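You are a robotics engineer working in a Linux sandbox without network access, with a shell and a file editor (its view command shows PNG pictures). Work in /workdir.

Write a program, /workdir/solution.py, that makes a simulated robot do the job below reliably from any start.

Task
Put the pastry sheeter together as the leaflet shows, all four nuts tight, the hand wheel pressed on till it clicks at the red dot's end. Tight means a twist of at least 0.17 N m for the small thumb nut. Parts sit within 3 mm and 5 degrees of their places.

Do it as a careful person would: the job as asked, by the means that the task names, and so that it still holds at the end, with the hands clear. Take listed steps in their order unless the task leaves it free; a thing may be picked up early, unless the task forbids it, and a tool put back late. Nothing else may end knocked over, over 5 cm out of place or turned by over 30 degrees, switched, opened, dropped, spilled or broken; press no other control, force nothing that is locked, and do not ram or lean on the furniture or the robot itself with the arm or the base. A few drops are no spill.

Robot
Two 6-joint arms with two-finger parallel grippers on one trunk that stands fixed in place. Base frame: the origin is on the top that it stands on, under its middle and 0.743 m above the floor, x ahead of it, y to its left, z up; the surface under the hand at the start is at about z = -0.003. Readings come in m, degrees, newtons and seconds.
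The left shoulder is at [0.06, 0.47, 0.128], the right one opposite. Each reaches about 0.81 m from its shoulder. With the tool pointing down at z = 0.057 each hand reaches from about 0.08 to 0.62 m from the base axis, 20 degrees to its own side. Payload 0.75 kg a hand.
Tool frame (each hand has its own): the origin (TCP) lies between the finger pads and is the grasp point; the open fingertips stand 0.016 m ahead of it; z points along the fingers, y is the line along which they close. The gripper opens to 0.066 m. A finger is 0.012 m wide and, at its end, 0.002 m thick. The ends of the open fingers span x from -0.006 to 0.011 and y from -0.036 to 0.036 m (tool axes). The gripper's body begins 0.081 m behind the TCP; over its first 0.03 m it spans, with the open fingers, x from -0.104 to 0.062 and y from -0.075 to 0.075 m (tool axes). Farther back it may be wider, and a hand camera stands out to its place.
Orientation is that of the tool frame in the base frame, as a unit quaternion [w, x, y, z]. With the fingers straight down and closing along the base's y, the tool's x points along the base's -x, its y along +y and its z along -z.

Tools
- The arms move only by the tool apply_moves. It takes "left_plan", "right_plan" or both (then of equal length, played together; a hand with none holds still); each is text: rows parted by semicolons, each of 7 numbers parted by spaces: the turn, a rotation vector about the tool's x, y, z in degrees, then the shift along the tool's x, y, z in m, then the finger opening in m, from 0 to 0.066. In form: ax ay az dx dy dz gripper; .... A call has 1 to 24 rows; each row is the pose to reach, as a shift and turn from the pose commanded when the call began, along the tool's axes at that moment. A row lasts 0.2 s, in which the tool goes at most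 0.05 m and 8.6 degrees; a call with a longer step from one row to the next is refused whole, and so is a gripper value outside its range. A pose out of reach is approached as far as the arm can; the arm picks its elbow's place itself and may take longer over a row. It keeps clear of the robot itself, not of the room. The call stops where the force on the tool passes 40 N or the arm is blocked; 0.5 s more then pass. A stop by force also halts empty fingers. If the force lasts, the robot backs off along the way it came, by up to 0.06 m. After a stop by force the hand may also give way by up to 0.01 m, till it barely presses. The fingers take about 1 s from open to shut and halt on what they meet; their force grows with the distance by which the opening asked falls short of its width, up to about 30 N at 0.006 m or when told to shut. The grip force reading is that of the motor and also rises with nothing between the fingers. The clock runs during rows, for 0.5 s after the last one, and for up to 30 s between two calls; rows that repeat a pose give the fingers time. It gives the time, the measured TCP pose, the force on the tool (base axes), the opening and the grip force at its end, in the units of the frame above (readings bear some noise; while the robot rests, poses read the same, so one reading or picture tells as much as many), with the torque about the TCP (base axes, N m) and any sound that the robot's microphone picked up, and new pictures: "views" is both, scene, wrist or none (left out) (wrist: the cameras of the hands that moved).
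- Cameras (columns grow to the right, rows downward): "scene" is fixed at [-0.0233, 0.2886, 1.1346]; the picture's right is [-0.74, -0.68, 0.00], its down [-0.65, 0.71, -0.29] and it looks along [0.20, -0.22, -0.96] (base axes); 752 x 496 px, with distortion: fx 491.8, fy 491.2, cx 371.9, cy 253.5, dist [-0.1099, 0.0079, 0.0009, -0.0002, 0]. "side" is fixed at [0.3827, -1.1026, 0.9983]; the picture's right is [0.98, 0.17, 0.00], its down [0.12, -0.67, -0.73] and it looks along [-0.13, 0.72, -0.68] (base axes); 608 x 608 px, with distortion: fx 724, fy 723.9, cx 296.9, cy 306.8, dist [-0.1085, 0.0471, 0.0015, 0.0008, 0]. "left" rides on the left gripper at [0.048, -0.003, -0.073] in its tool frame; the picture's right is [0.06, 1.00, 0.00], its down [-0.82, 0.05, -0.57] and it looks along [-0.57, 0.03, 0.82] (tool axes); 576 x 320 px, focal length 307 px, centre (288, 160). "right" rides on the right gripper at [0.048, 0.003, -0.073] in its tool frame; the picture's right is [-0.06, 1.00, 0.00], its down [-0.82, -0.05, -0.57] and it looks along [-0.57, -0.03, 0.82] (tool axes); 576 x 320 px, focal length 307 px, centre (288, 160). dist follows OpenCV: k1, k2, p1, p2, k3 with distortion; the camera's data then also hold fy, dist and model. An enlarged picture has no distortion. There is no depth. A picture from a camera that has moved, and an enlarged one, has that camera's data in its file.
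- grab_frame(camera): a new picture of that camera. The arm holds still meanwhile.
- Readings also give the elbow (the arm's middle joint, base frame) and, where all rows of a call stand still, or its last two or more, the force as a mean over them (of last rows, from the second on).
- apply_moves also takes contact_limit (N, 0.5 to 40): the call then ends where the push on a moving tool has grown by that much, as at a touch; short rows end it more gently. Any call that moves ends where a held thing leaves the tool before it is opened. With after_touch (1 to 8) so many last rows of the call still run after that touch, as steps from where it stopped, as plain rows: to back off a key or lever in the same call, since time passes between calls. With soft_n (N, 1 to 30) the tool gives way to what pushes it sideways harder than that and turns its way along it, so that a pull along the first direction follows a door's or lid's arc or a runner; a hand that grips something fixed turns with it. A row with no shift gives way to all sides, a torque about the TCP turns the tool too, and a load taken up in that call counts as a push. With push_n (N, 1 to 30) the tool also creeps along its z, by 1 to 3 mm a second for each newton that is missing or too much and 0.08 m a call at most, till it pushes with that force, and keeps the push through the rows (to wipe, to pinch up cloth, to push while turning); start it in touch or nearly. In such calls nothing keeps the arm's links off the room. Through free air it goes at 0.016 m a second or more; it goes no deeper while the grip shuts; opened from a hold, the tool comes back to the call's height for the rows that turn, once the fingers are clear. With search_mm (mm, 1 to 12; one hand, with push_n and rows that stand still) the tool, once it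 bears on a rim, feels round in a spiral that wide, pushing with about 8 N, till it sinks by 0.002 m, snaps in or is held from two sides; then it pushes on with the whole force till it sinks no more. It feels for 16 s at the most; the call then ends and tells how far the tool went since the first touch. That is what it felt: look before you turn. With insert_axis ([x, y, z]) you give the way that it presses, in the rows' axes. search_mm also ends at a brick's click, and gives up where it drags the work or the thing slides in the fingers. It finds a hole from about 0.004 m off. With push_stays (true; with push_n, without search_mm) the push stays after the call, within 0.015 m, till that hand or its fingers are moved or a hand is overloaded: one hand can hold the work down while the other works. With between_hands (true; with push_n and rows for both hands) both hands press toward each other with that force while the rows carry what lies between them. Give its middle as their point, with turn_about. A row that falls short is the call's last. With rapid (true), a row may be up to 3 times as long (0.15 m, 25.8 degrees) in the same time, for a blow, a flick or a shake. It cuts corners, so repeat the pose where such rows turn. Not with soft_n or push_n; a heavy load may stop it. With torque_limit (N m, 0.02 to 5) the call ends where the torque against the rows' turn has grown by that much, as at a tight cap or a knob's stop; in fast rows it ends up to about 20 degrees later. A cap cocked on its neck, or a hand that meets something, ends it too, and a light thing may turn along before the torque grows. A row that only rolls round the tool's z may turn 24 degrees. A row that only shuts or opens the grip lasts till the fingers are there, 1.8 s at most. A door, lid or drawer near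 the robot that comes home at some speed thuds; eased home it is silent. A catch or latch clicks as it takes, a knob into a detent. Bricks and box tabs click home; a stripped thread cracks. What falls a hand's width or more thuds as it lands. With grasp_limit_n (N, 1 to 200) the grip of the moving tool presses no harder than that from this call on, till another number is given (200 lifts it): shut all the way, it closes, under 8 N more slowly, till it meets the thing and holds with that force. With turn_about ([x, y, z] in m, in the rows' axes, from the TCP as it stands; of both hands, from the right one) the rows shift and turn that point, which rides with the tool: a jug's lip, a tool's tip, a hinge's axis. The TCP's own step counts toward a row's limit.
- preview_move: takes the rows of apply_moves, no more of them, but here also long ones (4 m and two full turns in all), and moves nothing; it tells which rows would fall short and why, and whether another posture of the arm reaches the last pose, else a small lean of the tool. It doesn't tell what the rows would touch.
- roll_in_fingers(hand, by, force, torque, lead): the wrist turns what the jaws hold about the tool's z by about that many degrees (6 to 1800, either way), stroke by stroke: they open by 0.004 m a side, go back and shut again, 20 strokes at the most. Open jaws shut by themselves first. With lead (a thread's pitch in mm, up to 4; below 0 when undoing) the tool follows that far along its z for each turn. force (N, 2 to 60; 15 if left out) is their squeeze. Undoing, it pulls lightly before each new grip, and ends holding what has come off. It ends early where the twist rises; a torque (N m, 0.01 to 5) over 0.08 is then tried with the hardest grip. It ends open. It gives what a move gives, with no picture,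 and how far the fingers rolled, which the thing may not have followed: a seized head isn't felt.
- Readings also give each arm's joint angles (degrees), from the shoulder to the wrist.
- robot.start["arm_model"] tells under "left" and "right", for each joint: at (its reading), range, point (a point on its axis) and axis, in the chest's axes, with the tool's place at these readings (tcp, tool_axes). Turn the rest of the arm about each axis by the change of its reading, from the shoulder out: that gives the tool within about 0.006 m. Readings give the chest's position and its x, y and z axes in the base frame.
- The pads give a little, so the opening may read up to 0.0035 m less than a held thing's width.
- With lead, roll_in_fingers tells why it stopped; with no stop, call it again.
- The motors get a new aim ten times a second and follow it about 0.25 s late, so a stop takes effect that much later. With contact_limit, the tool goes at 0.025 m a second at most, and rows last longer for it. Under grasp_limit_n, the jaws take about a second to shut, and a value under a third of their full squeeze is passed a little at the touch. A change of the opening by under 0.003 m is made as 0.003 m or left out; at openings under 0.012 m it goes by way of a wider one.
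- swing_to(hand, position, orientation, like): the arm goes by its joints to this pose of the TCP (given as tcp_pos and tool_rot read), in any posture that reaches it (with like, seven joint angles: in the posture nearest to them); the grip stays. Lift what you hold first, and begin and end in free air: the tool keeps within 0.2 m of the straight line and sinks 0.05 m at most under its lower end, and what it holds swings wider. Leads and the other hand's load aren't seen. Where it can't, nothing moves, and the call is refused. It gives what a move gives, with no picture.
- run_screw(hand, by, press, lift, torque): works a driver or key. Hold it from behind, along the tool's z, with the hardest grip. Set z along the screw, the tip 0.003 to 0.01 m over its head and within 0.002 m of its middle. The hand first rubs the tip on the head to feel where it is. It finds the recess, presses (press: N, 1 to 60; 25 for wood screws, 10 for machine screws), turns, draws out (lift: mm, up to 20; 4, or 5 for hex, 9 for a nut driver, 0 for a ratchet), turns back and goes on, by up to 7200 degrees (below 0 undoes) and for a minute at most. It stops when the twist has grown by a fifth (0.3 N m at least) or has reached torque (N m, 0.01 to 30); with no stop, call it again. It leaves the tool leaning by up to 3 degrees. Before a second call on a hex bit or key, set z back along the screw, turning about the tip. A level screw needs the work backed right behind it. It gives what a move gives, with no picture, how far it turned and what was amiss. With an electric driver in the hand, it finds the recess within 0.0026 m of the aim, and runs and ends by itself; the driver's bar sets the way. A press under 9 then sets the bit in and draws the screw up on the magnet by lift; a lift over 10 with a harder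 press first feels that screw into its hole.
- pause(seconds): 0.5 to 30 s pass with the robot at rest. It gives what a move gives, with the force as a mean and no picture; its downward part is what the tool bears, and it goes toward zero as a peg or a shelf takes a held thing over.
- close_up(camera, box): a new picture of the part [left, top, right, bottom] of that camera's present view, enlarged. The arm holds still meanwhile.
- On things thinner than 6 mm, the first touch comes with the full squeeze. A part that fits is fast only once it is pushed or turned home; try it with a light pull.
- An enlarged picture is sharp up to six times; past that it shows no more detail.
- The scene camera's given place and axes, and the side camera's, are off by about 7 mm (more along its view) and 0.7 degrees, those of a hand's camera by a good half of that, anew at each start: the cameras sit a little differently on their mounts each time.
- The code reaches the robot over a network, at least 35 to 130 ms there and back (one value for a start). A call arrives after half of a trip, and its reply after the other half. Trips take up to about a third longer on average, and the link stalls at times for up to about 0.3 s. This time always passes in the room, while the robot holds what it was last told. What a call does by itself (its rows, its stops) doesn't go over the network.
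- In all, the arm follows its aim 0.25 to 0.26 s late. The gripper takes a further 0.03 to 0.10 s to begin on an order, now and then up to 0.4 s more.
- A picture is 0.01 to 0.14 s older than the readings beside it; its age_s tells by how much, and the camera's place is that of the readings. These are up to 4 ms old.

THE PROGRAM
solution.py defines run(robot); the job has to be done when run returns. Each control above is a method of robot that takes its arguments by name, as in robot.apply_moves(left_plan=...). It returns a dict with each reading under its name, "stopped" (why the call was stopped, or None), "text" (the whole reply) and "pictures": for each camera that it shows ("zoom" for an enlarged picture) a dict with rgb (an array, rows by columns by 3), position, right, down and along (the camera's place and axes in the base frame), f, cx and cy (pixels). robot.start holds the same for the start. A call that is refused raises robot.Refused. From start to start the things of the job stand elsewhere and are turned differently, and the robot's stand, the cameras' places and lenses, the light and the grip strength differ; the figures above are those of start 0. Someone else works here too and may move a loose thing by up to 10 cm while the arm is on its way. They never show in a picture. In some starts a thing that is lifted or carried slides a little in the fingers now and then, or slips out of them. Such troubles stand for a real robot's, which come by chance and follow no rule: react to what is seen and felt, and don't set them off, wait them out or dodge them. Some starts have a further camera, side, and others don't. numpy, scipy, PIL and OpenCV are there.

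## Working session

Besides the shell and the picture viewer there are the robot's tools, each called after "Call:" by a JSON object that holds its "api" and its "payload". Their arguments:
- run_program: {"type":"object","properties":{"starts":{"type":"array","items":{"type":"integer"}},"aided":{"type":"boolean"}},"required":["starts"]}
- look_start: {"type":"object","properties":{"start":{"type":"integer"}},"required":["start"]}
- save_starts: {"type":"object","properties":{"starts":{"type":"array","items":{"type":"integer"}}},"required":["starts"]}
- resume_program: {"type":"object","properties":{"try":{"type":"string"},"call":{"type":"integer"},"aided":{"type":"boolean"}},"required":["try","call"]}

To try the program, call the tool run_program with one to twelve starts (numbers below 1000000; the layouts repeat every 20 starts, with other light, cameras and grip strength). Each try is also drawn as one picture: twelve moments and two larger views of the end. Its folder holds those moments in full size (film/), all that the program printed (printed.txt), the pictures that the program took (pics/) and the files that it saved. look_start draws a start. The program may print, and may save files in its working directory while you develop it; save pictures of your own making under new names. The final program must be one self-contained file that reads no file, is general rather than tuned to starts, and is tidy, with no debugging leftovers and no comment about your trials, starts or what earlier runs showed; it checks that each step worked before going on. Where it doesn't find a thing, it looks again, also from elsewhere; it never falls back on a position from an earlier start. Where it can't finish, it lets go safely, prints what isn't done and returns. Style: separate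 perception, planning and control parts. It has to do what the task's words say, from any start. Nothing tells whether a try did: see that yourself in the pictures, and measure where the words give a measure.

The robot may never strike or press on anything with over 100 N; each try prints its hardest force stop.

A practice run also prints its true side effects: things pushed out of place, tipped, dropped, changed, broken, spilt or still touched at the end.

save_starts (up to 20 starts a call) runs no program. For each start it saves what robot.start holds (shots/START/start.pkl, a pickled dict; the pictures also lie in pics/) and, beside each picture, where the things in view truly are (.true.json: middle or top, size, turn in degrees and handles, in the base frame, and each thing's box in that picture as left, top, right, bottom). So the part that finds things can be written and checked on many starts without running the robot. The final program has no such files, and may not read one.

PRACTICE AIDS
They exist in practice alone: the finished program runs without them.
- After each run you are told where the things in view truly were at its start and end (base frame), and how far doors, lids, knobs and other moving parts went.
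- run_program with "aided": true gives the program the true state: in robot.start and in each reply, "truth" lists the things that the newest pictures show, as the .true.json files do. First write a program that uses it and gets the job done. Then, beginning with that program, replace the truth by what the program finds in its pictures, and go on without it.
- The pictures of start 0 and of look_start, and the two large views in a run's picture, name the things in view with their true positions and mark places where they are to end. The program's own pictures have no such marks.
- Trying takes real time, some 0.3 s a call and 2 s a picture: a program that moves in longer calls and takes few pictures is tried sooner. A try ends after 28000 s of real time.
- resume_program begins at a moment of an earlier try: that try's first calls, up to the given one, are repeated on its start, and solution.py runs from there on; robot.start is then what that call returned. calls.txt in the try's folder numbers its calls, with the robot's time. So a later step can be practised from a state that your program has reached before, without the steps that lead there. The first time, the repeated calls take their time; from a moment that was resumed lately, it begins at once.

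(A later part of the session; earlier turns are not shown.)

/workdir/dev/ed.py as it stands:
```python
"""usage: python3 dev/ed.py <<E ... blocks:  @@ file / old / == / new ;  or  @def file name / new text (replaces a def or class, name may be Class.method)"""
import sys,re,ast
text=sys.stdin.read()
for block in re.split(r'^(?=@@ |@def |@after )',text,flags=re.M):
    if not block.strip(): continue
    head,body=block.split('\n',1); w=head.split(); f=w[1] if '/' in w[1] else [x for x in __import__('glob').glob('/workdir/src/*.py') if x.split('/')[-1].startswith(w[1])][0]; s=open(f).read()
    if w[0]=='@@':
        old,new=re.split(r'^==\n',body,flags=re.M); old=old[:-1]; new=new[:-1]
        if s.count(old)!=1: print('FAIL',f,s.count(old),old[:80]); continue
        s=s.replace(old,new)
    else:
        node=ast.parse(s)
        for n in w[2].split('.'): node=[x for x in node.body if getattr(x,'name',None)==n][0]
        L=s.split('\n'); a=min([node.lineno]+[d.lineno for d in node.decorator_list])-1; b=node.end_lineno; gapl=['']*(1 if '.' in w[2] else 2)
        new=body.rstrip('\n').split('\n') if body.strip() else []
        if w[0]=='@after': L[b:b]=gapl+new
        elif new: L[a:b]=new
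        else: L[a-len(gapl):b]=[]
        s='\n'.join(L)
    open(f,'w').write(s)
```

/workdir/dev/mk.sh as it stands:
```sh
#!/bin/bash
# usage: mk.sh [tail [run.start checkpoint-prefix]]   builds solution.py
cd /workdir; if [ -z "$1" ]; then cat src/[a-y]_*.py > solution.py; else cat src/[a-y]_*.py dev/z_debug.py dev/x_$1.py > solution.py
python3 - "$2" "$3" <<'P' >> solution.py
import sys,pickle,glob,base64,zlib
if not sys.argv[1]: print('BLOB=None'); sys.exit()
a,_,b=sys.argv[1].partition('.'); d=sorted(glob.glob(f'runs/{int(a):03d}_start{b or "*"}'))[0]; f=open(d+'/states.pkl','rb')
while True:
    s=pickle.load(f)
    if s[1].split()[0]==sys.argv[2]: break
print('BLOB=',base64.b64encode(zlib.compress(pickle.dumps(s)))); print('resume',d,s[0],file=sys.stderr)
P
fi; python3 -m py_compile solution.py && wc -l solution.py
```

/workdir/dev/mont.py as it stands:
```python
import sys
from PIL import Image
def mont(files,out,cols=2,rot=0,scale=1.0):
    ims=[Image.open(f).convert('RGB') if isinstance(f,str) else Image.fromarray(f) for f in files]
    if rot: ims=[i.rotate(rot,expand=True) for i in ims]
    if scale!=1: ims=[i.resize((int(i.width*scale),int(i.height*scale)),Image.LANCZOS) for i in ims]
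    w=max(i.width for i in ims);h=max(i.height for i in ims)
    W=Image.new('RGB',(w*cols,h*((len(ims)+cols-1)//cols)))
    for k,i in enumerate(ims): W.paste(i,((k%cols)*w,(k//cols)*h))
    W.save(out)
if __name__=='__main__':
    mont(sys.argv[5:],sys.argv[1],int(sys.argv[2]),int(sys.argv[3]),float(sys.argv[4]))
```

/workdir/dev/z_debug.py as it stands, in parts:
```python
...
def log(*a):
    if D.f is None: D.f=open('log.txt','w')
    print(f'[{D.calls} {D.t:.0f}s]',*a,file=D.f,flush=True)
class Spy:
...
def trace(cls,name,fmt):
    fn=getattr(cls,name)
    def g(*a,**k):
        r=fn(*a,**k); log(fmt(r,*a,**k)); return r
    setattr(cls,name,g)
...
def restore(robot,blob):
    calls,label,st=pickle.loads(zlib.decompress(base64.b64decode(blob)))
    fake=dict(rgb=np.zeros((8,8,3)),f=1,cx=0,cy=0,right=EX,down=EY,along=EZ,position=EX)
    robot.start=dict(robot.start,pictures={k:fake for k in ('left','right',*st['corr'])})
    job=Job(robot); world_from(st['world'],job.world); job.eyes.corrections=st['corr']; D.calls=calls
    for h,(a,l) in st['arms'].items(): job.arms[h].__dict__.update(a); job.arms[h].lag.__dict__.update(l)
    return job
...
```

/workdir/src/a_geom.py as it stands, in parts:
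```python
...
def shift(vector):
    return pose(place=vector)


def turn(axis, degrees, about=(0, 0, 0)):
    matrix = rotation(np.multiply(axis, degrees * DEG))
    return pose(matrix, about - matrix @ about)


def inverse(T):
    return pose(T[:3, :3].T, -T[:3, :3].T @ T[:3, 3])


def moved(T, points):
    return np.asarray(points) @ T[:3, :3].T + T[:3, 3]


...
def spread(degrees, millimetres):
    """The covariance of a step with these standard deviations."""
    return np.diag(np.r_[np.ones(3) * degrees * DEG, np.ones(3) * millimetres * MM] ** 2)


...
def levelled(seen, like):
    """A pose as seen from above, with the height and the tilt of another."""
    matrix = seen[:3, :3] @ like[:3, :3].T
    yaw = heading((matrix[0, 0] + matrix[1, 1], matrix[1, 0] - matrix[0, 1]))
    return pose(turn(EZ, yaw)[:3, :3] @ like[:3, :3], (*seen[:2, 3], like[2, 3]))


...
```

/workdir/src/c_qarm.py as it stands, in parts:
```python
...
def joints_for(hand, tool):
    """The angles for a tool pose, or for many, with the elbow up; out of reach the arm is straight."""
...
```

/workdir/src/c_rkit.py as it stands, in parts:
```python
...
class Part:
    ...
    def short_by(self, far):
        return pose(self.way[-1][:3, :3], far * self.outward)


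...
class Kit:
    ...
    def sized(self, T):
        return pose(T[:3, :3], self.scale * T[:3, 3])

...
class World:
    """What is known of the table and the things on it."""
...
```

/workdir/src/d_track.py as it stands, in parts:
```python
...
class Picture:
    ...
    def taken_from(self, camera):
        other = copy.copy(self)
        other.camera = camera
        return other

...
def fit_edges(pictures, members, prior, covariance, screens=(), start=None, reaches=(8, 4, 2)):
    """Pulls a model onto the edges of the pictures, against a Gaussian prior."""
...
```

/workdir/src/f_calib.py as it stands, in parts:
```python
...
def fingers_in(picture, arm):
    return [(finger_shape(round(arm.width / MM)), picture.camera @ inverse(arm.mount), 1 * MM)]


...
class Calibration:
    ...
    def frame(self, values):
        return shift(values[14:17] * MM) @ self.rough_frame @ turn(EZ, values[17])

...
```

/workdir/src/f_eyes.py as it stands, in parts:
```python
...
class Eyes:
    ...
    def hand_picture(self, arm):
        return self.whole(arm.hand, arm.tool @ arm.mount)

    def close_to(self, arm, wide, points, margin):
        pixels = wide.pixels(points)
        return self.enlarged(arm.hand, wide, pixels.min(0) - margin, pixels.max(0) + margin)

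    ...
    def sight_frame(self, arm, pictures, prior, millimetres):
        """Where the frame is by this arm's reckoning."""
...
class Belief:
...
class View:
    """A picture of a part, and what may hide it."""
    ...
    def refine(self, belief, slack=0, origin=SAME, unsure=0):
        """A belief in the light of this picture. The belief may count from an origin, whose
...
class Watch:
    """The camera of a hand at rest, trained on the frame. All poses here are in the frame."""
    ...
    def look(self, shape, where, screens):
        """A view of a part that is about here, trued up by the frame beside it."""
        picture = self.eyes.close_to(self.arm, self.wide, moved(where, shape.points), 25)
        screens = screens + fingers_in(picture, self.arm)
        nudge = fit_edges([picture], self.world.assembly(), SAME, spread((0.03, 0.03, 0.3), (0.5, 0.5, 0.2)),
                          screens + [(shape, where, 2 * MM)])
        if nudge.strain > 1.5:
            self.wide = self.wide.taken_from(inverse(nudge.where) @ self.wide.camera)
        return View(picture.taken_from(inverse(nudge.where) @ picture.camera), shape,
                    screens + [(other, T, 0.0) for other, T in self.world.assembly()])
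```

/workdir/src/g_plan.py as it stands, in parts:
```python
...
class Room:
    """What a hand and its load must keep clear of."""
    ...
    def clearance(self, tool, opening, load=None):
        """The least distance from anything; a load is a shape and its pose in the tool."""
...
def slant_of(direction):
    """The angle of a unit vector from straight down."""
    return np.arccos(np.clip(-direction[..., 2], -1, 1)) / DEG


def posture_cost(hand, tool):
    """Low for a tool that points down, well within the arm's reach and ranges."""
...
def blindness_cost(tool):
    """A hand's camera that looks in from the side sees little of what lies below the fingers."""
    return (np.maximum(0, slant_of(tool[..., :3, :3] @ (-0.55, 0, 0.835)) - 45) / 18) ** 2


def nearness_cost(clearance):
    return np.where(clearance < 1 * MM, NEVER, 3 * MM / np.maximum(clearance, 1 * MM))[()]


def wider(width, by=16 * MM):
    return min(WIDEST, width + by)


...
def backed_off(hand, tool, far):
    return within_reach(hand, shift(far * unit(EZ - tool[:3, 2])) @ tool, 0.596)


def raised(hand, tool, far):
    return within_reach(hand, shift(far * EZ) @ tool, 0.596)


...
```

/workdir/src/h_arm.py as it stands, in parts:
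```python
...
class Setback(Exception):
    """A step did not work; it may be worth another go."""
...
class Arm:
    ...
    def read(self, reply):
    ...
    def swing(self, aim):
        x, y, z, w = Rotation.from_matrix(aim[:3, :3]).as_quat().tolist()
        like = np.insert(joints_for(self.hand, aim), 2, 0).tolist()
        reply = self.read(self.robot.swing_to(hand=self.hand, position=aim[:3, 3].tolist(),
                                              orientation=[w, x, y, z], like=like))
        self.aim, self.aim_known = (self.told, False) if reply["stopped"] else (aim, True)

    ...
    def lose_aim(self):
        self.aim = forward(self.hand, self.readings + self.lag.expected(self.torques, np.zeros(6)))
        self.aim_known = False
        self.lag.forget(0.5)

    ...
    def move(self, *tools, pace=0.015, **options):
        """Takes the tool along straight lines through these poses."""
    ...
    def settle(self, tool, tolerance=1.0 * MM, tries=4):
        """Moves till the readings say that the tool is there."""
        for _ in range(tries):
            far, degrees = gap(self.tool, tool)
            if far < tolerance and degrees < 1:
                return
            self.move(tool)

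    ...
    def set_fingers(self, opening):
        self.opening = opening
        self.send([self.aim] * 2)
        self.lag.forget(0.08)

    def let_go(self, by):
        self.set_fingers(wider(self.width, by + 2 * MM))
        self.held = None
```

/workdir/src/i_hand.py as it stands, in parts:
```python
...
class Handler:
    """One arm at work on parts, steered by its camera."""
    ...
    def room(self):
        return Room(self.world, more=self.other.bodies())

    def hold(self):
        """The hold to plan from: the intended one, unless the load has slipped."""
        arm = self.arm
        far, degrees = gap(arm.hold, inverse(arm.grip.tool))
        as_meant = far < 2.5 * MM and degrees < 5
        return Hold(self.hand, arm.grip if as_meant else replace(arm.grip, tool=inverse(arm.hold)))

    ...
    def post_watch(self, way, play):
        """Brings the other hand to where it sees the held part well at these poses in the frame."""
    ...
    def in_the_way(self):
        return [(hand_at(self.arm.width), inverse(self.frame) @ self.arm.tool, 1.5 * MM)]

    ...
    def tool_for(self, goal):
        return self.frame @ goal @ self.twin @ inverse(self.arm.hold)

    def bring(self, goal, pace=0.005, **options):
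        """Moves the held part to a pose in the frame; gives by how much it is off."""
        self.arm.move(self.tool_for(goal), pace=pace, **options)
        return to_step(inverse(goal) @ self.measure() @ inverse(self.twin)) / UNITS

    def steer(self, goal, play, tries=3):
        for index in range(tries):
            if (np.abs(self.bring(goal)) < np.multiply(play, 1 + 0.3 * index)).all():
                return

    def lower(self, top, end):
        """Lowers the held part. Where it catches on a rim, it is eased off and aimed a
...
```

```bash
cd /workdir && cat > dev/x_tw.py <<'E'
def run(robot):
    robot=Spy(robot)
    try:
        job=restore(robot,BLOB); w=job.world; arm=job.arms['right']; arm.lose_aim(); arm.set_fingers(.031); k=w.kit.scale
        seat=w.kit.sized(PARTS['nut'].seats[1]); arm.move(raised('right',arm.tool,.03)); arm.swing(arm.aim)
        F=w.frame.where
        def tool(tip,yaw,tilt=0): return F@seat@at(0,0,10*k,yaw+Y)@turn(EX,180)@turn(EY,tilt)@shift((10*k-tip)*MM*EZ-FINGERTIP)
        def yaw(): return [int(t['yaw']) for t in robot.grab_frame(camera='left')['truth'] if 'nut' in t['name'] and t['centre'][2]>.05][0]
        def M(): return round(float(np.mean([robot.pause(seconds=0.5)['right_moment'][2] for _ in range(2)])),2)
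        for Y in (90,-90):
            if abs(joints_for('right',tool(5,0))[5])<92: break
        def place(*a):
            nonlocal F
            for _ in range(2):
                arm.settle(tool(*a),.5*MM); F=job.eyes.sight_frame(arm,[job.eyes.hand_picture(arm)],F,2).where
            arm.settle(tool(*a),.5*MM)
        def stroke(tip,a,b,step,tilt=0,**k):
            arm.settle(tool(tip,a,tilt),.7*MM); arm.set_fingers(0); W=arm.width
            st=arm.move(*[tool(tip,x,tilt) for x in np.linspace(a,b,int(abs(b-a)/step)+2)[1:]],touching=True,**k); m=M(); arm.set_fingers(.029); return f'{W/MM:.1f}/{m}/{yaw()}'+('S' if st else '')
        place(25,0); place(5,0)
        EXP
        arm.move(raised('right',arm.tool,.03))
    except Exception: log(traceback.format_exc())
E
cat > dev/tw.sh <<'E'
#!/bin/bash
cd /workdir; python3 - "$1" <<'P'
import sys
open('dev/x_tw2.py','w').write(open('dev/x_tw.py').read().replace('EXP',sys.argv[1].replace('\n','\n        ')))
P
dev/mk.sh tw2 27 13
E
chmod +x dev/tw.sh; dev/tw.sh "log('tip slow',[stroke(5,20,-20,2) for i in range(6)])
log('tip fast',[stroke(5,20,-20,6.9) for i in range(5)])
log('undo',stroke(5,-25,25,5))
log('mid',[stroke(1.2,20,-20,3) for i in range(6)])
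log('undo',stroke(5,-25,25,5)); arm.settle(tool(5,0))
log('deep',[stroke(-6,4,-4,2) for i in range(12)])"
```

```text
2581 solution.pyresume runs/027_start20 839
```

Call:
{"api": "resume_program", "payload": {"try": "035_start20", "call": 1329, "aided": true}}

```text
start 20: the program ran to its end; ended at 2040 s after 280 calls; force stops 0; side effects: none; picture: runs/036_start20/film.png
truly, at the start (base frame, m): sheeter frame middle [0.304, 0.019, 0.057], turned 77.0 degrees; flour pan middle [0.368, 0.251, 0.003], turned 101.0 degrees; brass bearing middle [0.403, -0.157, 0.005], turned -148.0 degrees; brass bearing middle [0.226, -0.429, 0.005], turned -28.0 degrees; blue gap block middle [0.141, -0.154, 0.015], turned 168.0 degrees; blue gap block middle [0.263, -0.53, 0.015], turned 116.0 degrees; black bearing middle [0.543, -0.331, 0.008], turned 10.0 degrees; black bearing middle [0.407, -0.314, 0.008], turned 71.0 degrees; steel drive roller middle [0.111, 0.271, 0.019], turned -34.0 degrees; white upper roller middle [0.171, 0.242, 0.019], turned 146.0 degrees; clamp bar middle [0.307, -0.167, 0.002], turned -83.0 degrees; feed board middle [0.48, 0.247, 0.02], turned 91.0 degrees; clamp bar middle [0.461, -0.159, 0.002], turned -179.0 degrees; feed board middle [0.362, 0.475, 0.02], turned -165.0 degrees; finger guard middle [0.141, -0.023, 0.019], turned -101.0 degrees; small thumb nut middle [0.335, -0.232, 0.004], turned -125.0 degrees
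truly, at the end (base frame, m): sheeter frame middle [0.304, 0.02, 0.057], turned 77.0 degrees; flour pan middle [0.304, 0.02, 0.016], turned 76.0 degrees; brass bearing middle [0.286, -0.058, 0.033], turned 77.0 degrees; brass bearing middle [0.322, 0.098, 0.033], turned 77.0 degrees; blue gap block middle [0.286, -0.058, 0.06], turned -103.0 degrees; blue gap block middle [0.322, 0.097, 0.06], turned -103.0 degrees; black bearing middle [0.322, 0.097, 0.089], turned 77.0 degrees; black bearing middle [0.286, -0.057, 0.089], turned 77.0 degrees; steel drive roller middle [0.307, 0.029, 0.041], turned 167.0 degrees; white upper roller middle [0.304, 0.02, 0.078], turned -13.0 degrees; clamp bar middle [0.286, -0.058, 0.106], turned -103.0 degrees; feed board middle [0.26, 0.031, 0.033], turned 77.0 degrees; clamp bar middle [0.461, -0.159, 0.002], turned -179.0 degrees; feed board middle [0.349, 0.01, 0.033], turned 77.0 degrees; finger guard middle [0.332, 0.013, 0.084], turned -103.0 degrees; small thumb nut middle [0.262, -0.052, 0.119], turned -29.0 degrees
```

```bash
cd /workdir && grep -v "fit#" runs/036*/log.txt | tr -d "'"
```

```text
[909 1797s] tip slow [19.9/0.07/13, 20.3/0.14/-9, 19.9/0.16/-10, 19.9/0.15/-11, 19.9/0.16/-12, 20.1/0.16/-13]
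[949 1845s] tip fast [19.9/0.17/-13, 20.1/0.18/-14, 20.1/0.17/-14, 20.1/0.17/-15, 20.1/0.2/-15]
[958 1855s] undo 20.1/-0.13/-14
[1011 1925s] mid [20.1/0.15/-15, 20.9/0.38/-20, 20.3/0.09/-20, 20.3/0.07/-21, 20.3/0.06/-21, 20.3/0.06/-21]
[1018 1933s] undo 19.9/-0.08/-20
[1118 2038s] deep [18.1/0.18/-22, 18.1/0.18/-24, 18.2/0.18/-24, 17.9/0.15/-27, 18.2/0.2/-27, 18.2/0.2/-27, 18.1/0.08/-28, 18.1/0.08/-28, 18.1/0.08/-28, 18.2/0.1/-29, 18.2/0.21/-29, 18.4/0.23/-29]
```

```bash
cd /workdir && dev/tw.sh "def probe(tip,step,tilt=0,span=35):
    o=[]
    for lim in (.1,.15,.2,.25,.3,.35,.4,.5):
        arm.settle(tool(tip,span,tilt),.7*MM); arm.set_fingers(0); W=arm.width
        st=arm.move(*[tool(tip,x,tilt) for x in np.linspace(span,-span,int(2*span/step)+2)[1:]],touching=True,torque_limit=lim)
        o.append(f'{lim}:{gap(arm.tool,tool(tip,span,tilt))[1]:.0f}'+('' if st else 'x')); arm.set_fingers(.029)
        if not st: break
    log(tip,step,tilt,f'{W/MM:.1f}',*o,yaw())
probe(5,3); probe(5,6.9); probe(8,6.9); probe(2,6.9); place(5,0,20); probe(5,6.9,20); probe(3,6.9,20); place(4,0,35); probe(4,6.9,35); probe(4,3,35); place(5,0); probe(-6,1,0,7)"; tail -1 runs/036*/calls.txt
```

```text
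2584 solution.py
1609 2039.8 s apply_movesresume runs/027_start20 839
```

Call:
{"api": "resume_program", "payload": {"try": "036_start20", "call": 1608, "aided": true}}

```text
start 20: the program ran to its end; ended at 2511 s after 367 calls; force stops 1, the hardest at 43 N; side effects: none; picture: runs/037_start20/film.png
truly, at the start (base frame, m): sheeter frame middle [0.304, 0.019, 0.057], turned 77.0 degrees; flour pan middle [0.368, 0.251, 0.003], turned 101.0 degrees; brass bearing middle [0.403, -0.157, 0.005], turned -148.0 degrees; brass bearing middle [0.226, -0.429, 0.005], turned -28.0 degrees; blue gap block middle [0.141, -0.154, 0.015], turned 168.0 degrees; blue gap block middle [0.263, -0.53, 0.015], turned 116.0 degrees; black bearing middle [0.543, -0.331, 0.008], turned 10.0 degrees; black bearing middle [0.407, -0.314, 0.008], turned 71.0 degrees; steel drive roller middle [0.111, 0.271, 0.019], turned -34.0 degrees; white upper roller middle [0.171, 0.242, 0.019], turned 146.0 degrees; clamp bar middle [0.307, -0.167, 0.002], turned -83.0 degrees; feed board middle [0.48, 0.247, 0.02], turned 91.0 degrees; clamp bar middle [0.461, -0.159, 0.002], turned -179.0 degrees; feed board middle [0.362, 0.475, 0.02], turned -165.0 degrees; finger guard middle [0.141, -0.023, 0.019], turned -101.0 degrees; small thumb nut middle [0.335, -0.232, 0.004], turned -125.0 degrees
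truly, at the end (base frame, m): sheeter frame middle [0.262, 0.014, 0.057], turned 71.0 degrees; flour pan middle [0.262, 0.015, 0.016], turned 71.0 degrees; brass bearing middle [0.236, -0.061, 0.033], turned 71.0 degrees; blue gap block middle [0.236, -0.061, 0.06], turned -109.0 degrees; blue gap block middle [0.288, 0.09, 0.06], turned -109.0 degrees; black bearing middle [0.288, 0.09, 0.089], turned 71.0 degrees; black bearing middle [0.236, -0.061, 0.089], turned 71.0 degrees; steel drive roller middle [0.265, 0.024, 0.041], turned 161.0 degrees; white upper roller middle [0.262, 0.015, 0.078], turned 161.0 degrees; clamp bar middle [0.236, -0.061, 0.106], turned -109.0 degrees; feed board middle [0.219, 0.03, 0.033], turned 71.0 degrees; clamp bar middle [0.461, -0.159, 0.002], turned -179.0 degrees; feed board middle [0.305, 0.0, 0.033], turned 71.0 degrees; finger guard middle [0.289, 0.004, 0.084], turned -109.0 degrees; small thumb nut middle [0.213, -0.053, 0.118], turned -68.0 degrees; small thumb nut middle [0.438, -0.268, 0.004], turned -117.0 degrees
```

```bash
cd /workdir && grep -v "fit#\|torque grew" runs/037*/log.txt | tr -d "'"
```

```text
[891 2099s] 5 3 0 20.1 0.1:5 0.15:7 0.2:8 0.25:11 0.3:69x -30
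[926 2140s] 5 6.9 0 20.1 0.1:5 0.15:7 0.2:10 0.25:12 0.3:69x -30
[956 2176s] 8 6.9 0 20.1 0.1:6 0.15:8 0.2:12 0.25:12 0.3:69x -30
[991 2218s] 2 6.9 0 20.1 0.1:7 0.15:9 0.2:11 0.25:13 0.3:69x -30
[1041 2272s] 5 6.9 20 20.1 0.1:7 0.15:8 0.2:11 0.25:13 0.3:70x -30
[1096 2344s] 3 6.9 20 26.2 0.1:9 0.15:9 0.2:14 0.25:14 0.3:50 0.35:48 0.4:46 0.5:47 -51
[1167 2452s] 4 6.9 35 32.5 0.1:4 0.15:1 0.2:13 0.25:46 0.3:41 0.35:44 0.4:35 0.5:39 -67
[1183 2479s] 4 3 35 0.0 0.1:8 0.15:70x -66
[1184 2483s]    > apply_moves stops so far: 1, the hardest at 43 N | stopped in row 13 (right hand): the force on the tool passed its limit at 43 N (the readings are from after the stop); the commanded pose is now the measured one
[1185 2484s]    > apply_moves stops so far: 1, the hardest at 43 N
[1186 2485s]    > apply_moves stops so far: 1, the hardest at 43 N
[1187 2486s]    > apply_moves stops so far: 1, the hardest at 43 N
[1189 2488s]    > apply_moves stops so far: 1, the hardest at 43 N
[1190 2489s]    > apply_moves stops so far: 1, the hardest at 43 N
[1191 2490s]    > apply_moves stops so far: 1, the hardest at 43 N
[1192 2492s]    > apply_moves stops so far: 1, the hardest at 43 N
[1194 2493s]    > apply_moves stops so far: 1, the hardest at 43 N
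[1195 2494s]    > apply_moves stops so far: 1, the hardest at 43 N
[1196 2496s]    > apply_moves stops so far: 1, the hardest at 43 N
[1197 2497s]    > apply_moves stops so far: 1, the hardest at 43 N
[1198 2498s]    > apply_moves stops so far: 1, the hardest at 43 N
[1199 2499s]    > apply_moves stops so far: 1, the hardest at 43 N
[1200 2500s]    > apply_moves stops so far: 1, the hardest at 43 N
[1201 2501s]    > apply_moves stops so far: 1, the hardest at 43 N
[1202 2503s]    > apply_moves stops so far: 1, the hardest at 43 N
[1203 2509s]    > apply_moves stops so far: 1, the hardest at 43 N
[1204 2510s]    > apply_moves stops so far: 1, the hardest at 43 N
[1205 2510s] -6 1 0 0.0 0.1:16x -68
[1206 2511s]    > apply_moves stops so far: 1, the hardest at 43 N
```

```bash
cd /workdir; cat runs/03[0-7]*/log.txt | grep -o "> .*" | sed 's/[0-9.]\+//g' | sort | uniq -c | cut -c1-220; grep -h -i "sound\|click\|thud\|crack" runs/*/log.txt | sed 's/.*> //' | sort | uniq -c | head
```

```text
     38 > apply_moves stopped in row  (right hand): the torque grew by the amount asked; the commanded pose is now the measured one
     19 > apply_moves stops so far: , the hardest at  N
      1 > apply_moves stops so far: , the hardest at  N | stopped in row  (right hand): the force on the tool passed its limit at  N (the readings are from after the stop); the commanded pose is now the measured one
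      2 > roll_in_fingers fingers rolled:  | strokes: 
      3 > roll_in_fingers fingers rolled:  | strokes:  | stopped: the twist at the wrist rose to the torque asked for
```

```bash
cd /workdir && python3 dev/ed.py <<'E'
@def c_rkit World.assembly
    def assembly(self, but=None):
        return [(self.frame.shape, SAME)] + [(thing.shape, thing.where) for thing in self.seated if thing is not but]
@@ c_rkit
for shape, T in self.assembly()]
==
for shape, T in self.assembly(but)]
@def c_rkit World.forget
    def forget(self, thing):
        for things in (self.loose, self.seated):
            if thing in things:
                things.remove(thing)
@@ c_rkit
stroke=[at(0, 0, 3, -30), at(0, 0, 3, -60)]),
==
stroke=[at(0, 0, 0, -30), at(0, 0, 0, -60)]),
@def f_eyes Watch.look
    def look(self, thing, where, screens):
        """A view of a part that is about here, trued up by the frame beside it."""
        picture = self.eyes.close_to(self.arm, self.wide, moved(where, thing.shape.points), 25)
        screens, rest = screens + fingers_in(picture, self.arm), self.world.assembly(but=thing)
        nudge = fit_edges([picture], rest, SAME, spread((0.03, 0.03, 0.3), (0.5, 0.5, 0.2)),
                          screens + [(thing.shape, where, 2 * MM)])
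        if nudge.strain > 1.5:
            self.wide = self.wide.taken_from(inverse(nudge.where) @ self.wide.camera)
            self.world.frame.where = levelled(self.world.frame.where @ nudge.where, self.world.frame.where)
        return View(picture.taken_from(inverse(nudge.where) @ picture.camera), thing.shape,
                    screens + [(shape, T, 0.0) for shape, T in rest])
@@ i_hand
self.watch.look(arm.held.shape, tool
==
self.watch.look(arm.held, tool
@@ g_plan
        return (posture_cost(hold.hand, tools) + blindness_cost(tools)).max(0) + (0 if hold.grip.seats else NEVER)
==
        costs = posture_cost(hold.hand, tools) + blindness_cost(tools) + (slant_of(tools[..., :3, 2]) / 35) ** 2
        return costs.max(0) + (0 if hold.grip.seats else NEVER)
@@ g_plan
            end = self.world.frame.where @ self.seat @ self.part.short_by(step.drop) @ step.twin @ grip.tool
            cost = nearness_cost(self.room.clearance(end, wider(grip.width, 5 * MM)))
==
            ends = self.world.frame.where @ self.seat @ [self.part.short_by(step.drop), *self.part.stroke]
            cost = max(nearness_cost(self.room.clearance(T, wider(grip.width, 6 * MM)))
                       for T in ends @ step.twin @ grip.tool)
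@after g_plan next_step
def widest_stroke(room, hand, tool_at, opening):
    """The yaws from and to which a hand can best turn a nut, given its pose at each yaw."""
    def works(yaw):
        return posture_cost(hand, tool_at(yaw)) < bound and room.clearance(tool_at(yaw), opening) > berth

    bound = 0.01 + max(4, *(posture_cost(hand, tool_at(yaw)) for yaw in (0, -30, -60)))
    berth = min(3 * MM, *(room.clearance(tool_at(yaw), opening) for yaw in (0, -30, -60))) - 0.5 * MM
    low, high = (max(itertools.takewhile(works, range(0, s * 155, s * 5)), key=abs, default=0) for s in SIDES)
    span = min(high - low, 145)
    return min(((yaw + span, yaw) for yaw in range(low, high - span + 1, 5)),
               key=lambda yaws: sum(posture_cost(hand, tool_at(yaw)) for yaw in yaws) + abs(yaws[0]) / 500)
@@ i_hand
        self.post_watch(way + [step.where @ part.short_by(step.drop)], part.play)
==
        self.post_watch(way + [step.where @ T for T in (part.short_by(step.drop), *further)], part.play)
@@ i_hand
    def line_up(self, step):
==
    def line_up(self, step, further=()):
@def i_hand Handler.seat
    def examine(self, thing, doubt):
        """Measures where a part sits in the frame; gives how well the picture agrees."""
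        view = self.watch.look(thing, thing.where, self.in_the_way())
        belief = view.refine(Belief(thing.where, doubt), spread(1.5, 2))
        thing.where = belief.where
        return belief.score

    def leave(self, where):
        """Lets go of the part, which now sits here in the frame."""
        self.arm.held.where = where
        self.world.seated.append(self.arm.held)
        self.arm.let_go(5 * MM)

    def drop_in(self, step):
        arm, thing, seat = self.arm, step.thing, step.where @ step.twin
        top, end = self.line_up(step), step.where @ PARTS[thing.kind].short_by(step.drop)
        self.lower(top, end)
        self.leave(seat)
        arm.move(raised(self.hand, arm.tool, gap(top, end)[0] + 0.02), pace=0.01)
        arm.set_fingers(WIDEST)
        self.examine(thing, spread(1.5, (1, 1.5, 2)))

    def perch(self, seat):
        """Sets the nut on the tip of its stud; gives its pose there."""
        tip = seat @ self.world.kit.sized(at(0, 0, STUD_TIP))
        for _ in range(4):
            self.steer(tip @ at(0, 0, 2), PARTS["nut"].play)
            error = self.bring(tip @ at(0, 0, -1.5), 0.002, touching=True) - (0, 0, 0, 0, 0, 1.5)
            if (np.abs(error) < (3, 3, 180, 0.8, 0.8, 0.8)).all():
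                return tip
        raise Setback("the nut does not sit squarely on its stud")

    def twist(self, nut, span, torque):
        """One stroke on a nut; tells whether the twist rose to this torque."""
        arm = self.arm
        tools = [self.tool_for(nut.where @ at(0, 0, -0.5, yaw)) for yaw in np.linspace(0, -span, int(span / 6.7) + 2)]
        if arm.opening:
            arm.move(*tools[int(np.argmin([gap(arm.tool, T)[1] for T in tools]))::-1])
            arm.set_fingers(0.0)
        if arm.width < arm.grip.width - 5 * MM:
            self.world.forget(nut)
            raise Setback("the nut is no longer on its stud")
        stopped = arm.move(*tools[1:], touching=True, torque_limit=torque)
        nut.where = nut.where @ at(0, 0, -PITCH * gap(arm.tool, tools[0])[1] / 360)
        arm.let_go(6 * MM)
        return "torque" in (stopped or "")

    def nut_height(self, nut, seat):
        """Looks how far a nut still has to go, in mm."""
        self.examine(nut, spread(0.5, (0.3, 0.3, 1.5)))
        height = max(0, (nut.where - seat)[2, 3] / MM)
        nut.where = seat @ at(0, 0, height)
        self.frame = self.eyes.sight_frame(self.arm, [self.eyes.hand_picture(self.arm)], self.frame, 0.8).where
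        return height

    def screw_on(self, step):
        arm, nut, seat = self.arm, step.thing, step.where
        self.frame, self.twin = self.world.frame.where, step.twin
        first, last = widest_stroke(Room(self.world), self.hand, lambda yaw: self.tool_for(seat @ at(0, 0, 0, yaw)),
                                    wider(arm.width, 8 * MM))
        span = first - last
        self.line_up(replace(step, twin=turn(EZ, first) @ step.twin), [turn(EZ, -span / 2), turn(EZ, -span)])
        nut.where, arm.held = self.perch(seat), None
        self.world.seated.append(nut)
        for count in range(int(2 * 360 * STUD_TIP / PITCH / span)):
            stiff = self.twist(nut, span, 0.13)
            if (stiff or count % 4 == 0) and self.nut_height(nut, seat) < 0.8 and stiff:
                break
        nut.fast = any(self.twist(nut, min(span, 50), torque) for torque in TIGHTENING) and self.nut_height(nut, seat) < 1.5
        arm.move(backed_off(self.hand, arm.tool, 0.04))

    def seat(self, step):
        {"nut": self.screw_on}.get(step.thing.kind, self.drop_in)(step)
@@ i_hand
UNITS = np.array([DEG] * 3 + [MM] * 3)
==
UNITS = np.array([DEG] * 3 + [MM] * 3)
STUD_TIP, PITCH = 6.2, 1.0      # how far a nut travels in all and in a turn, mm
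TIGHTENING = (0.34, 0.28, 0.24, 0.21, 0.19, 0.18, 0.175)    # N m; the fingers slip at about the second
@@ c_rkit
    proof: float = 0.0  # how much speaks for its lying this way round
==
    proof: float = 0.0  # how much speaks for its lying this way round
    fast: bool = False  # whether it has been screwed tight or has clicked home
@@ dev/z_debug.py
_next_step=next_step
==
trace(Handler,'nut_height',lambda r,s,*a:f'  nut at {r:.1f} F {s.arm.force.round(0)}')
trace(Handler,'twist',lambda r,s,n,span,tq:f'   twist {span} {tq} {r}')
_next_step=next_step
E
sed -n 1,175p src/e_find.py
```

```text
def plan_view(pictures, xs, ys, level, grain=0.8 * MM):
    """Joins a picture and enlargements of it into one that looks straight down on
    this part of the table, with the given size of a pixel."""
    eye = pictures[0].camera[:3, 3]
    size = int((ys[1] - ys[0]) / grain), int((xs[1] - xs[0]) / grain)
    view = dict(position=eye, right=-EY, down=-EX, along=-EZ, f=(eye[2] - level) / grain,
                cx=(ys[1] - eye[1]) / grain, cy=(xs[1] - eye[0]) / grain)
    to_rays = np.array([[0, -1, view["cy"] - 0.5], [-1, 0, view["cx"] - 0.5], [0, 0, -view["f"]]])
    joined = seen = None
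    for picture in pictures:
        lens = np.c_[picture.f * np.eye(3, 2), np.r_[picture.centre - 0.5, 1]]
        warp = lens @ picture.camera[:3, :3].T @ to_rays
        layer = cv2.warpPerspective(picture.rgb, warp, size, borderMode=cv2.BORDER_REPLICATE,
                                    flags=cv2.INTER_CUBIC | cv2.WARP_INVERSE_MAP).astype(np.float32)
        inside = cv2.warpPerspective(np.ones(picture.rgb.shape[:2], np.uint8), warp, size,
                                     flags=cv2.INTER_NEAREST | cv2.WARP_INVERSE_MAP) > 0
        if joined is None:
            joined, seen = layer, inside
        elif (inside & seen).any():
            inside &= seen
            old, new = (cv2.blur((image + 8) * inside[..., None], (121, 121))[inside]
                        for image in (joined, layer))
            joined[inside] = layer[inside] * old / new
    joined[~seen] = cv2.blur(joined, (61, 61))[~seen]
    result = Picture(dict(view, rgb=np.clip(joined, 0, 255)))
    result.seen = seen
    return result


# Colours against the table's, as logarithms of brightness, red to green and green
# to blue: the usual value, then how far it may stray.
HUE_AXES = np.array([[1 / 3, 1, 0], [1 / 3, -1, 1], [1 / 3, 0, -1]], np.float32)
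COLOURS = {
    "black": ((-1.1, -0.01, -0.06), (0.35, 0.08, 0.09)),
    "steel": ((-0.05, -0.03, -0.085), (0.35, 0.06, 0.07)),
    "white": ((0.08, 0, -0.05), (0.18, 0.06, 0.07)),
    "wood": ((-0.25, 0.1, 0.13), (0.25, 0.07, 0.1)),
    "brass": ((-0.3, 0.13, 0.42), (0.3, 0.11, 0.17)),
    "green": ((-0.25, -0.28, -0.01), (0.3, 0.11, 0.09)),
    "blue": ((-0.77, -0.3, -0.5), (0.35, 0.22, 0.2)),
    "red": ((-0.7, 0.75, 0.03), (0.35, 0.3, 0.2)),
    "brown": ((-1.0, 0.13, 0.02), (0.35, 0.1, 0.1)),
}


def hues(picture):
    """Each pixel's colour against that of the table, which fills most of a picture."""
    logs = np.log(picture.rgb + np.float32(10)) @ HUE_AXES
    some = logs[::4, ::4][picture.seen[::4, ::4]]
    return logs - np.median(some[some[:, 0] >= np.quantile(some[:, 0], 0.4)], 0)


def likeness(values, colour):
    usual, stray = COLOURS[colour]
    return np.exp(-0.5 * (((values - usual) / stray) ** 2).sum(-1))


def silhouette(picture, shape, where, colour=None):
    mask = np.zeros(picture.rgb.shape[:2], np.uint8)
    for corners, own in zip(shape.corners, shape.colours):
        corners = moved(where, corners)
        if colour in (None, own) and moved(inverse(picture.camera), corners)[:, 2].min() > 0.01:
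            cv2.fillConvexPoly(mask, cv2.convexHull(picture.pixels(corners).astype(np.int32)), 1)
    return mask


def colour_agreement(picture, shades, shape, where, screens=()):
    """From 0 to 1: has the picture the shape's main colour where the shape stands?"""
    mask = cv2.erode(silhouette(picture, shape, where, shape.colours[0]), None) > 0
    for screen, T, _ in screens:
        mask &= silhouette(picture, screen, T) == 0
    if mask.sum() < 20:
        return 0.0
    return float(likeness(np.median(shades[mask], 0), shape.colours[0]) ** 0.12)


class Search:
    """Looks for things in a plan view; what has been found is ruled out for the next."""

    def __init__(self, view, level):
        self.view, self.level, self.shades = view, level, hues(view)
        self.grain = (view.camera[2, 3] - level) / view.f
        self.taken = ~view.seen

    def rule_out(self, shape, where):
        self.taken |= silhouette(self.view, shape, where) > 0

    def share_in_view(self, shape, where):
        return self.view.holds(self.view.pixels(moved(where, shape.edges[::5, :3]))).mean()

    def presence(self, colour, cell):
        """For each cell of pixels, whether there is something of this colour near it."""
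        shades = cv2.blur(self.shades, (3, 3))[cell // 2::cell, cell // 2::cell]
        like = likeness(shades, colour) * ~self.taken[cell // 2::cell, cell // 2::cell]
        like = cv2.dilate(like, np.ones((5, 5), np.uint8))
        return (like > 0.08) * like ** 0.12

    def laid_at(self, shape, lie, pixel):
        middle = moved(lie, shape.middle)
        return shift(self.view.on_level(pixel, self.level + middle[2]) - middle) @ lie

    def grounded(self, where, lie):
        """A fitted pose, slid along its sight line till it lies level on the table."""
        place = self.view.on_level(self.view.pixels(where[:3, 3]), self.level + lie[2, 3])
        return levelled(pose(where[:3, :3], place), shift(self.level * EZ) @ lie)

    def rough_poses(self, members, lies, count):
        """Slides the drawing of each way to lie over the view, piece by piece, as the
        perspective changes from one piece to the next."""
        view, shape = self.view, members[0][0]
        cell = int(np.clip(round(shape.radius / self.grain / 15), 2, 10))
        height = np.ptp(moved(lies[0], np.vstack(shape.corners))[:, 2])
        steps = int(np.clip(2 * view.f * self.grain / height, 12, 50))
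        field = np.pad(view.edge_field(cell), ((0, 0), (steps, steps), (steps, steps)))
        presence = np.pad(self.presence(shape.colours[0], cell), steps)
        scores, ways = np.zeros(presence.shape), np.zeros(presence.shape, int)
        unsearched = presence > 0
        while unsearched.any():
            density = cv2.blur(unsearched.astype(np.float32), (2 * steps + 1,) * 2)
            density += 0.01 * cv2.blur(density, (steps | 1,) * 2)
            column, row = cv2.minMaxLoc(density[steps:-steps, steps:-steps])[3]
            piece = np.s_[row:row + 2 * steps + 1, column:column + 2 * steps + 1]
            for way, lie in enumerate(lies):
                where = self.laid_at(shape, lie, cell * (np.array([column, row]) + 0.5))
                points, tangents, rim = visible_edges(view, members, where)
                pixels, normals = drawn(view, where, points, tangents)
                keep = thinned(pixels, normals, 2 * cell)
                worth = worth_of(normals[keep], rim[keep])
                local = slide(field, cell, steps, pixels[keep], normals[keep], worth)
                local *= presence[piece] * self.share_in_view(shape, where)
                ways[piece][local > scores[piece]] = way
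                scores[piece] = np.maximum(scores[piece], local)
            unsearched[piece] = False
        for _ in range(count):
            _, score, _, peak = cv2.minMaxLoc(scores)
            if score > 0:
                cv2.circle(scores, peak, 4, 0, -1)
                yield self.laid_at(shape, lies[ways[peak[::-1]]], cell * (np.array(peak) - steps + 0.5))

    def find(self, members, lies, count=1):
        """The fits of a model that lies on the table in one of the given ways, best first."""
        shape, fits = members[0][0], []
        for where in self.rough_poses(members, lies, 5 + 5 * count):
            doubt = carried(pose(where[:3, :3].T), spread((1, 1, 5), 4)) + depth_doubt(self.view, where)
            reaches = (12, 6, 3, 2) if shape.radius > 0.12 else (6, 4, 3, 2)
            fit = fit_edges([self.view], members, where, doubt, reaches=reaches)
            covered = silhouette(self.view, shape, fit.where) > 0
            if covered.any() and self.taken[covered].mean() < 0.5:
                fit.score *= colour_agreement(self.view, self.shades, shape, fit.where)
                fit.score *= self.share_in_view(shape, fit.where)
                fits.append(fit)
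        kept = []
        for fit in sorted(fits, key=lambda fit: -fit.score):
            pixel = self.view.pixels(moved(fit.where, shape.middle))
            if all(np.linalg.norm(pixel - other) * self.grain > 0.6 * shape.radius for _, other in kept):
                kept.append((fit, pixel))
        return [fit for fit, _ in kept]

    def find_with_size(self, kind, lies):
        """Finds a thing of unknown size; gives the score, the size and the pose.

        A model that fits above or below the table is too small or too large by as much."""
        fits = [(fit, size) for size in (0.94, 1.0, 1.06)
                for fit in self.find([(shape_of(kind, size), SAME)], lies, 0)]
        if not fits:
            return 0.0, None, None
        fit, size = max(fits, key=lambda entry: entry[0].score)
        eye = self.view.camera[:3, 3]
        growth = (eye[2] - self.level) / (eye[2] - fit.where[2, 3])
        place = eye + growth * (fit.where[:3, 3] - eye)
        return fit.score, round(size * growth, 3), shift(place) @ turn(EZ, heading(fit.where[:3, 0]))
```

```bash
cd /workdir && sed -n 72,94p dev/lib.py; sed -n 153,300p src/d_track.py
```

```text
def stream(path):
    out=[]
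    with open(path,'rb') as f:
        while True:
            try: out.append(pickle.load(f))
            except EOFError: return out
def rundir(r):
    a,_,b=str(r).partition('.'); return sorted(glob.glob(f'/workdir/runs/{int(a):03d}_start{b or "*"}'))[0]
def thaw(r):
    sh=lambda t: globals()[t[0]](*t[1])
    r=dict(r); r['pics']=[Picture(dict(p,rgb=cv2.imdecode(np.frombuffer(p['png'],np.uint8),1))) for p in r['pics']]
    r['members']=[(sh(t),T) for t,T in r['members']]; r['screens']=[(sh(t),T,g) for t,T,g in r['screens']]; return r
def fits_of(run):
    R=stream(rundir(run)+'/fits.pkl'); K={}
    for r in R:
        for p in r['pics']:
            if 'key' in p: p['png']=K.setdefault(p['key'],p['png'])
    return {r['n']:r for r in R}
def world_from(s,w):
    th=lambda t:t and Thing(t[0],shape_of(*t[1][1]),t[2],t[3])
    w.level=s['level']; w.kit=Kit(s['scale']); w.frame=th(s['frame']); w.leaflet=th(s['leaflet'])
    for n in ('loose','stands','seated'): setattr(w,n,[th(t) for t in s[n]])
    return w
class EdgeMatches(Drawing):
    """For each point of a drawing, the edges of the picture that lie near it."""
    CHOICES = 4

    def __init__(self, picture, members, where, screens, reach):
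        super().__init__(picture, members, where, screens)
        self.offsets = self.clarity = np.zeros((0, self.CHOICES))
        if len(self.points):
            self._search(int(reach) + 2)

    def _search(self, reach):
        across = np.arange(-reach - 1, reach + 2)[None, :, None, None] * self.normals[:, None, None]
        tangents = (self.normals[:, ::-1] * (1, -1))[:, None, None]
        grid = self.pixels[:, None, None] + across + np.arange(-2, 3)[:, None] * tangents
        tones = self.picture.sample(self.picture.tones, grid)
        profile = tones.mean(2)
        slope = np.linalg.norm(profile[:, 2:] - profile[:, :-2], axis=2) / 2
        sideways = np.linalg.norm(tones[:, 1:-1, 3:].sum(2) - tones[:, 1:-1, :2].sum(2), axis=2) / 6
        before, here, after = slope[:, :-2], slope[:, 1:-1], slope[:, 2:]
        strongest = cv2.dilate(slope, np.ones((1, 7), np.uint8))[:, 1:-1]
        peak = (here > before) & (here >= after) & (here > 0.3 * strongest)
        peak &= here > 2 * sideways[:, 1:-1]
        floor = max(1.5, 2.5 * np.quantile(slope, 0.3))
        clarity = peak * here ** 2 / (here ** 2 + floor ** 2) * np.sqrt(here / (strongest + 1e-6))
        offsets = np.arange(1 - reach, reach) + 0.5 * (after - before) / np.maximum(
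            2 * here - before - after, 1e-6)
        best = np.argsort(-clarity, axis=1)[:, :self.CHOICES]
        self.clarity = np.take_along_axis(clarity, best, 1)
        self.offsets = np.where(self.clarity > 0, np.take_along_axis(offsets, best, 1), 99)

    def residuals(self, where, tolerance):
        """Each point's distance from its likeliest edge, the trust in that edge, and
        how the distance changes with a step of the pose."""
        gone, slopes = self.shifts(where)
        misses = self.offsets - gone[:, None]
        trust = self.clarity * np.exp(-0.5 * (misses / tolerance) ** 2)
        choice = np.arange(len(gone)), trust.argmax(1)
        return misses[choice], trust[choice], slopes

    def closure(self, where):
        """Cuts the outline into sectors, in which a long thing's ends count as much as its
        sides, and tells how well the weaker half of them agrees with the picture."""
        pixels, trust = self.pixels[self.rim], self.residuals(where, 2.0)[1][self.rim]
        if len(trust) < 12:
            return 0.0
        rounded = np.linalg.svd(pixels - pixels.mean(0), full_matrices=False)[0]
        sectors = np.round(heading((rounded / (np.ptp(rounded, axis=0) + 1e-9)).T) / 45) % 8
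        means = sorted(trust[sectors == sector].mean() for sector in set(sectors))
        return np.mean(means[:(len(means) + 1) // 2])


@dataclass(eq=False)
class Fit:
    where: np.ndarray
    covariance: np.ndarray  # in the pose's own axes
    score: float            # how well the edges agree, from 0 to 1
    closure: float          # the same for the weaker half of the outline
    count: int
    strain: float           # standard deviations from the prior


def fit_edges(pictures, members, prior, covariance, screens=(), start=None, reaches=(8, 4, 2)):
    """Pulls a model onto the edges of the pictures, against a Gaussian prior."""
    stiffness = np.linalg.inv(covariance)
    where = prior if start is None else start
    for reach in reaches:
        matches = [EdgeMatches(picture, members, where, screens, reach) for picture in pictures]
        weights = np.concatenate([match.weights for match in matches])
        for tolerance in np.maximum(reach * np.array([0.6, 0.45, 0.35, 0.25]), 0.9):
            misses, trust, slopes = map(np.concatenate, zip(
                *(match.residuals(where, tolerance) for match in matches)))
            weighted = slopes.T * trust * weights * 2 / tolerance
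            firmness = weighted @ slopes + stiffness
            stray = to_step(inverse(prior) @ where)
            where = where @ from_step(np.linalg.solve(firmness, weighted @ misses - stiffness @ stray))
    trust = np.concatenate([match.residuals(where, 1.0)[1] for match in matches])
    worth = np.concatenate([match.worth for match in matches])
    return Fit(where, np.linalg.inv(firmness), trust @ worth / (worth.sum() + 3),
               matches[0].closure(where), len(worth), np.sqrt(stray @ stiffness @ stray))


def slide(field, cell, steps, pixels, normals, worth):
    """Slides a drawing over a padded edge field; gives the score of each shift."""
    windows = np.lib.stride_tricks.sliding_window_view(field, (2 * steps + 1,) * 2, axis=(1, 2))
    columns, rows = np.clip(pixels // cell, 0, np.array(windows.shape[2:0:-1]) - 1).astype(int).T
    return np.tensordot(worth / (worth.sum() + 3), windows[direction_bins(normals), rows, columns], 1)


def guesses(picture, members, prior, covariance, screens=(), count=3, most=150):
    """Searches a picture coarsely within three standard deviations of a prior pose.

    The drawing of the model is bent in the ways that the prior allows, and each
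    bent drawing is slid over the picture. Gives the best (score, pose) pairs."""
    points, tangents, rim = visible_edges(picture, members, prior, screens)
    keep = thinned(*drawn(picture, prior, points, tangents), 3)
    keep = keep[::len(keep) // 250 + 1]
    if len(keep) < 10:
        return []
    points, tangents = points[keep], tangents[keep]
    pixels, normals = drawn(picture, prior, points, tangents)
    worth = worth_of(normals, rim[keep])
    root = np.linalg.cholesky(covariance)
    flow = np.stack([picture.pixels(moved(prior @ from_step(0.01 * step), points)) - pixels
                     for step in root.T], -1) / 0.01
    _, sizes, modes = np.linalg.svd((flow - flow.mean(0)).reshape(-1, 6), full_matrices=False)
    sizes = np.maximum(sizes / np.sqrt(len(points)), 1e-6)
    for cell in (2, 3, 4, 6, 8, 12):
        halves = np.minimum((2.5 * sizes / cell + 0.5).astype(int), 10)
        if np.prod(2 * halves + 1) <= most:
            break
    grid = np.array(list(itertools.product(*(range(-half, half + 1) for half in halves))))
    grid = grid * cell / sizes
    steps = int(min(3 * np.linalg.norm(flow.mean(0), 2), 150) / cell) + 1
    field = np.pad(picture.edge_field(cell), ((0, 0), (steps, steps), (steps, steps)))
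    tried = []
    for amounts in grid[np.linalg.norm(grid, axis=1) < 4]:
        bent, normals = drawn(picture, prior @ from_step(root @ (amounts @ modes)), points, tangents)
        _, score, _, peak = cv2.minMaxLoc(slide(field, cell, steps, bent, normals, worth))
        tried.append((score * (1 - 0.005 * amounts @ amounts), bent + cell * (np.array(peak) - steps)))
    chosen = []
    for score, aim in sorted(tried, key=lambda entry: -entry[0]):
        if len(chosen) < count and all(np.abs(aim - other).mean() > cell for _, other in chosen):
            chosen.append((score, aim))
    flow = flow.reshape(-1, 6)
    firmness = flow.T @ flow + 4 * cell ** 2 * np.eye(6)
    results = []
    for score, aim in chosen:
        amounts = np.zeros(6)
        for _ in range(4):
            miss = aim - picture.pixels(moved(prior @ from_step(root @ amounts), points))
            amounts += np.linalg.solve(firmness, flow.T @ miss.ravel() - 4 * cell ** 2 * amounts)
        results.append((score, prior @ from_step(root @ amounts)))
    return results


def locate(pictures, members, prior, covariance, screens=(), count=3, most=150, slack=0, last=None):
    """The best fit of a model near a prior pose.

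    The first picture serves the search, which is wider than the prior by the slack.
    The pose in which the model was last seen gets a try as well."""
    starts = [start for _, start in guesses(pictures[0], members, prior, covariance + slack, screens, count, most)]
    fits = [fit_edges(pictures[:1], members, prior, covariance + slack, screens, start, (6, 3))
            for start in starts + [prior if last is None else last]]
    best = max(fits, key=lambda fit: fit.score - 0.002 * fit.strain ** 2)
    reaches = (3, 2) if len(pictures) == 1 else (8, 4, 2)
    return fit_edges(pictures, members, prior, covariance, screens, best.where, reaches)
```

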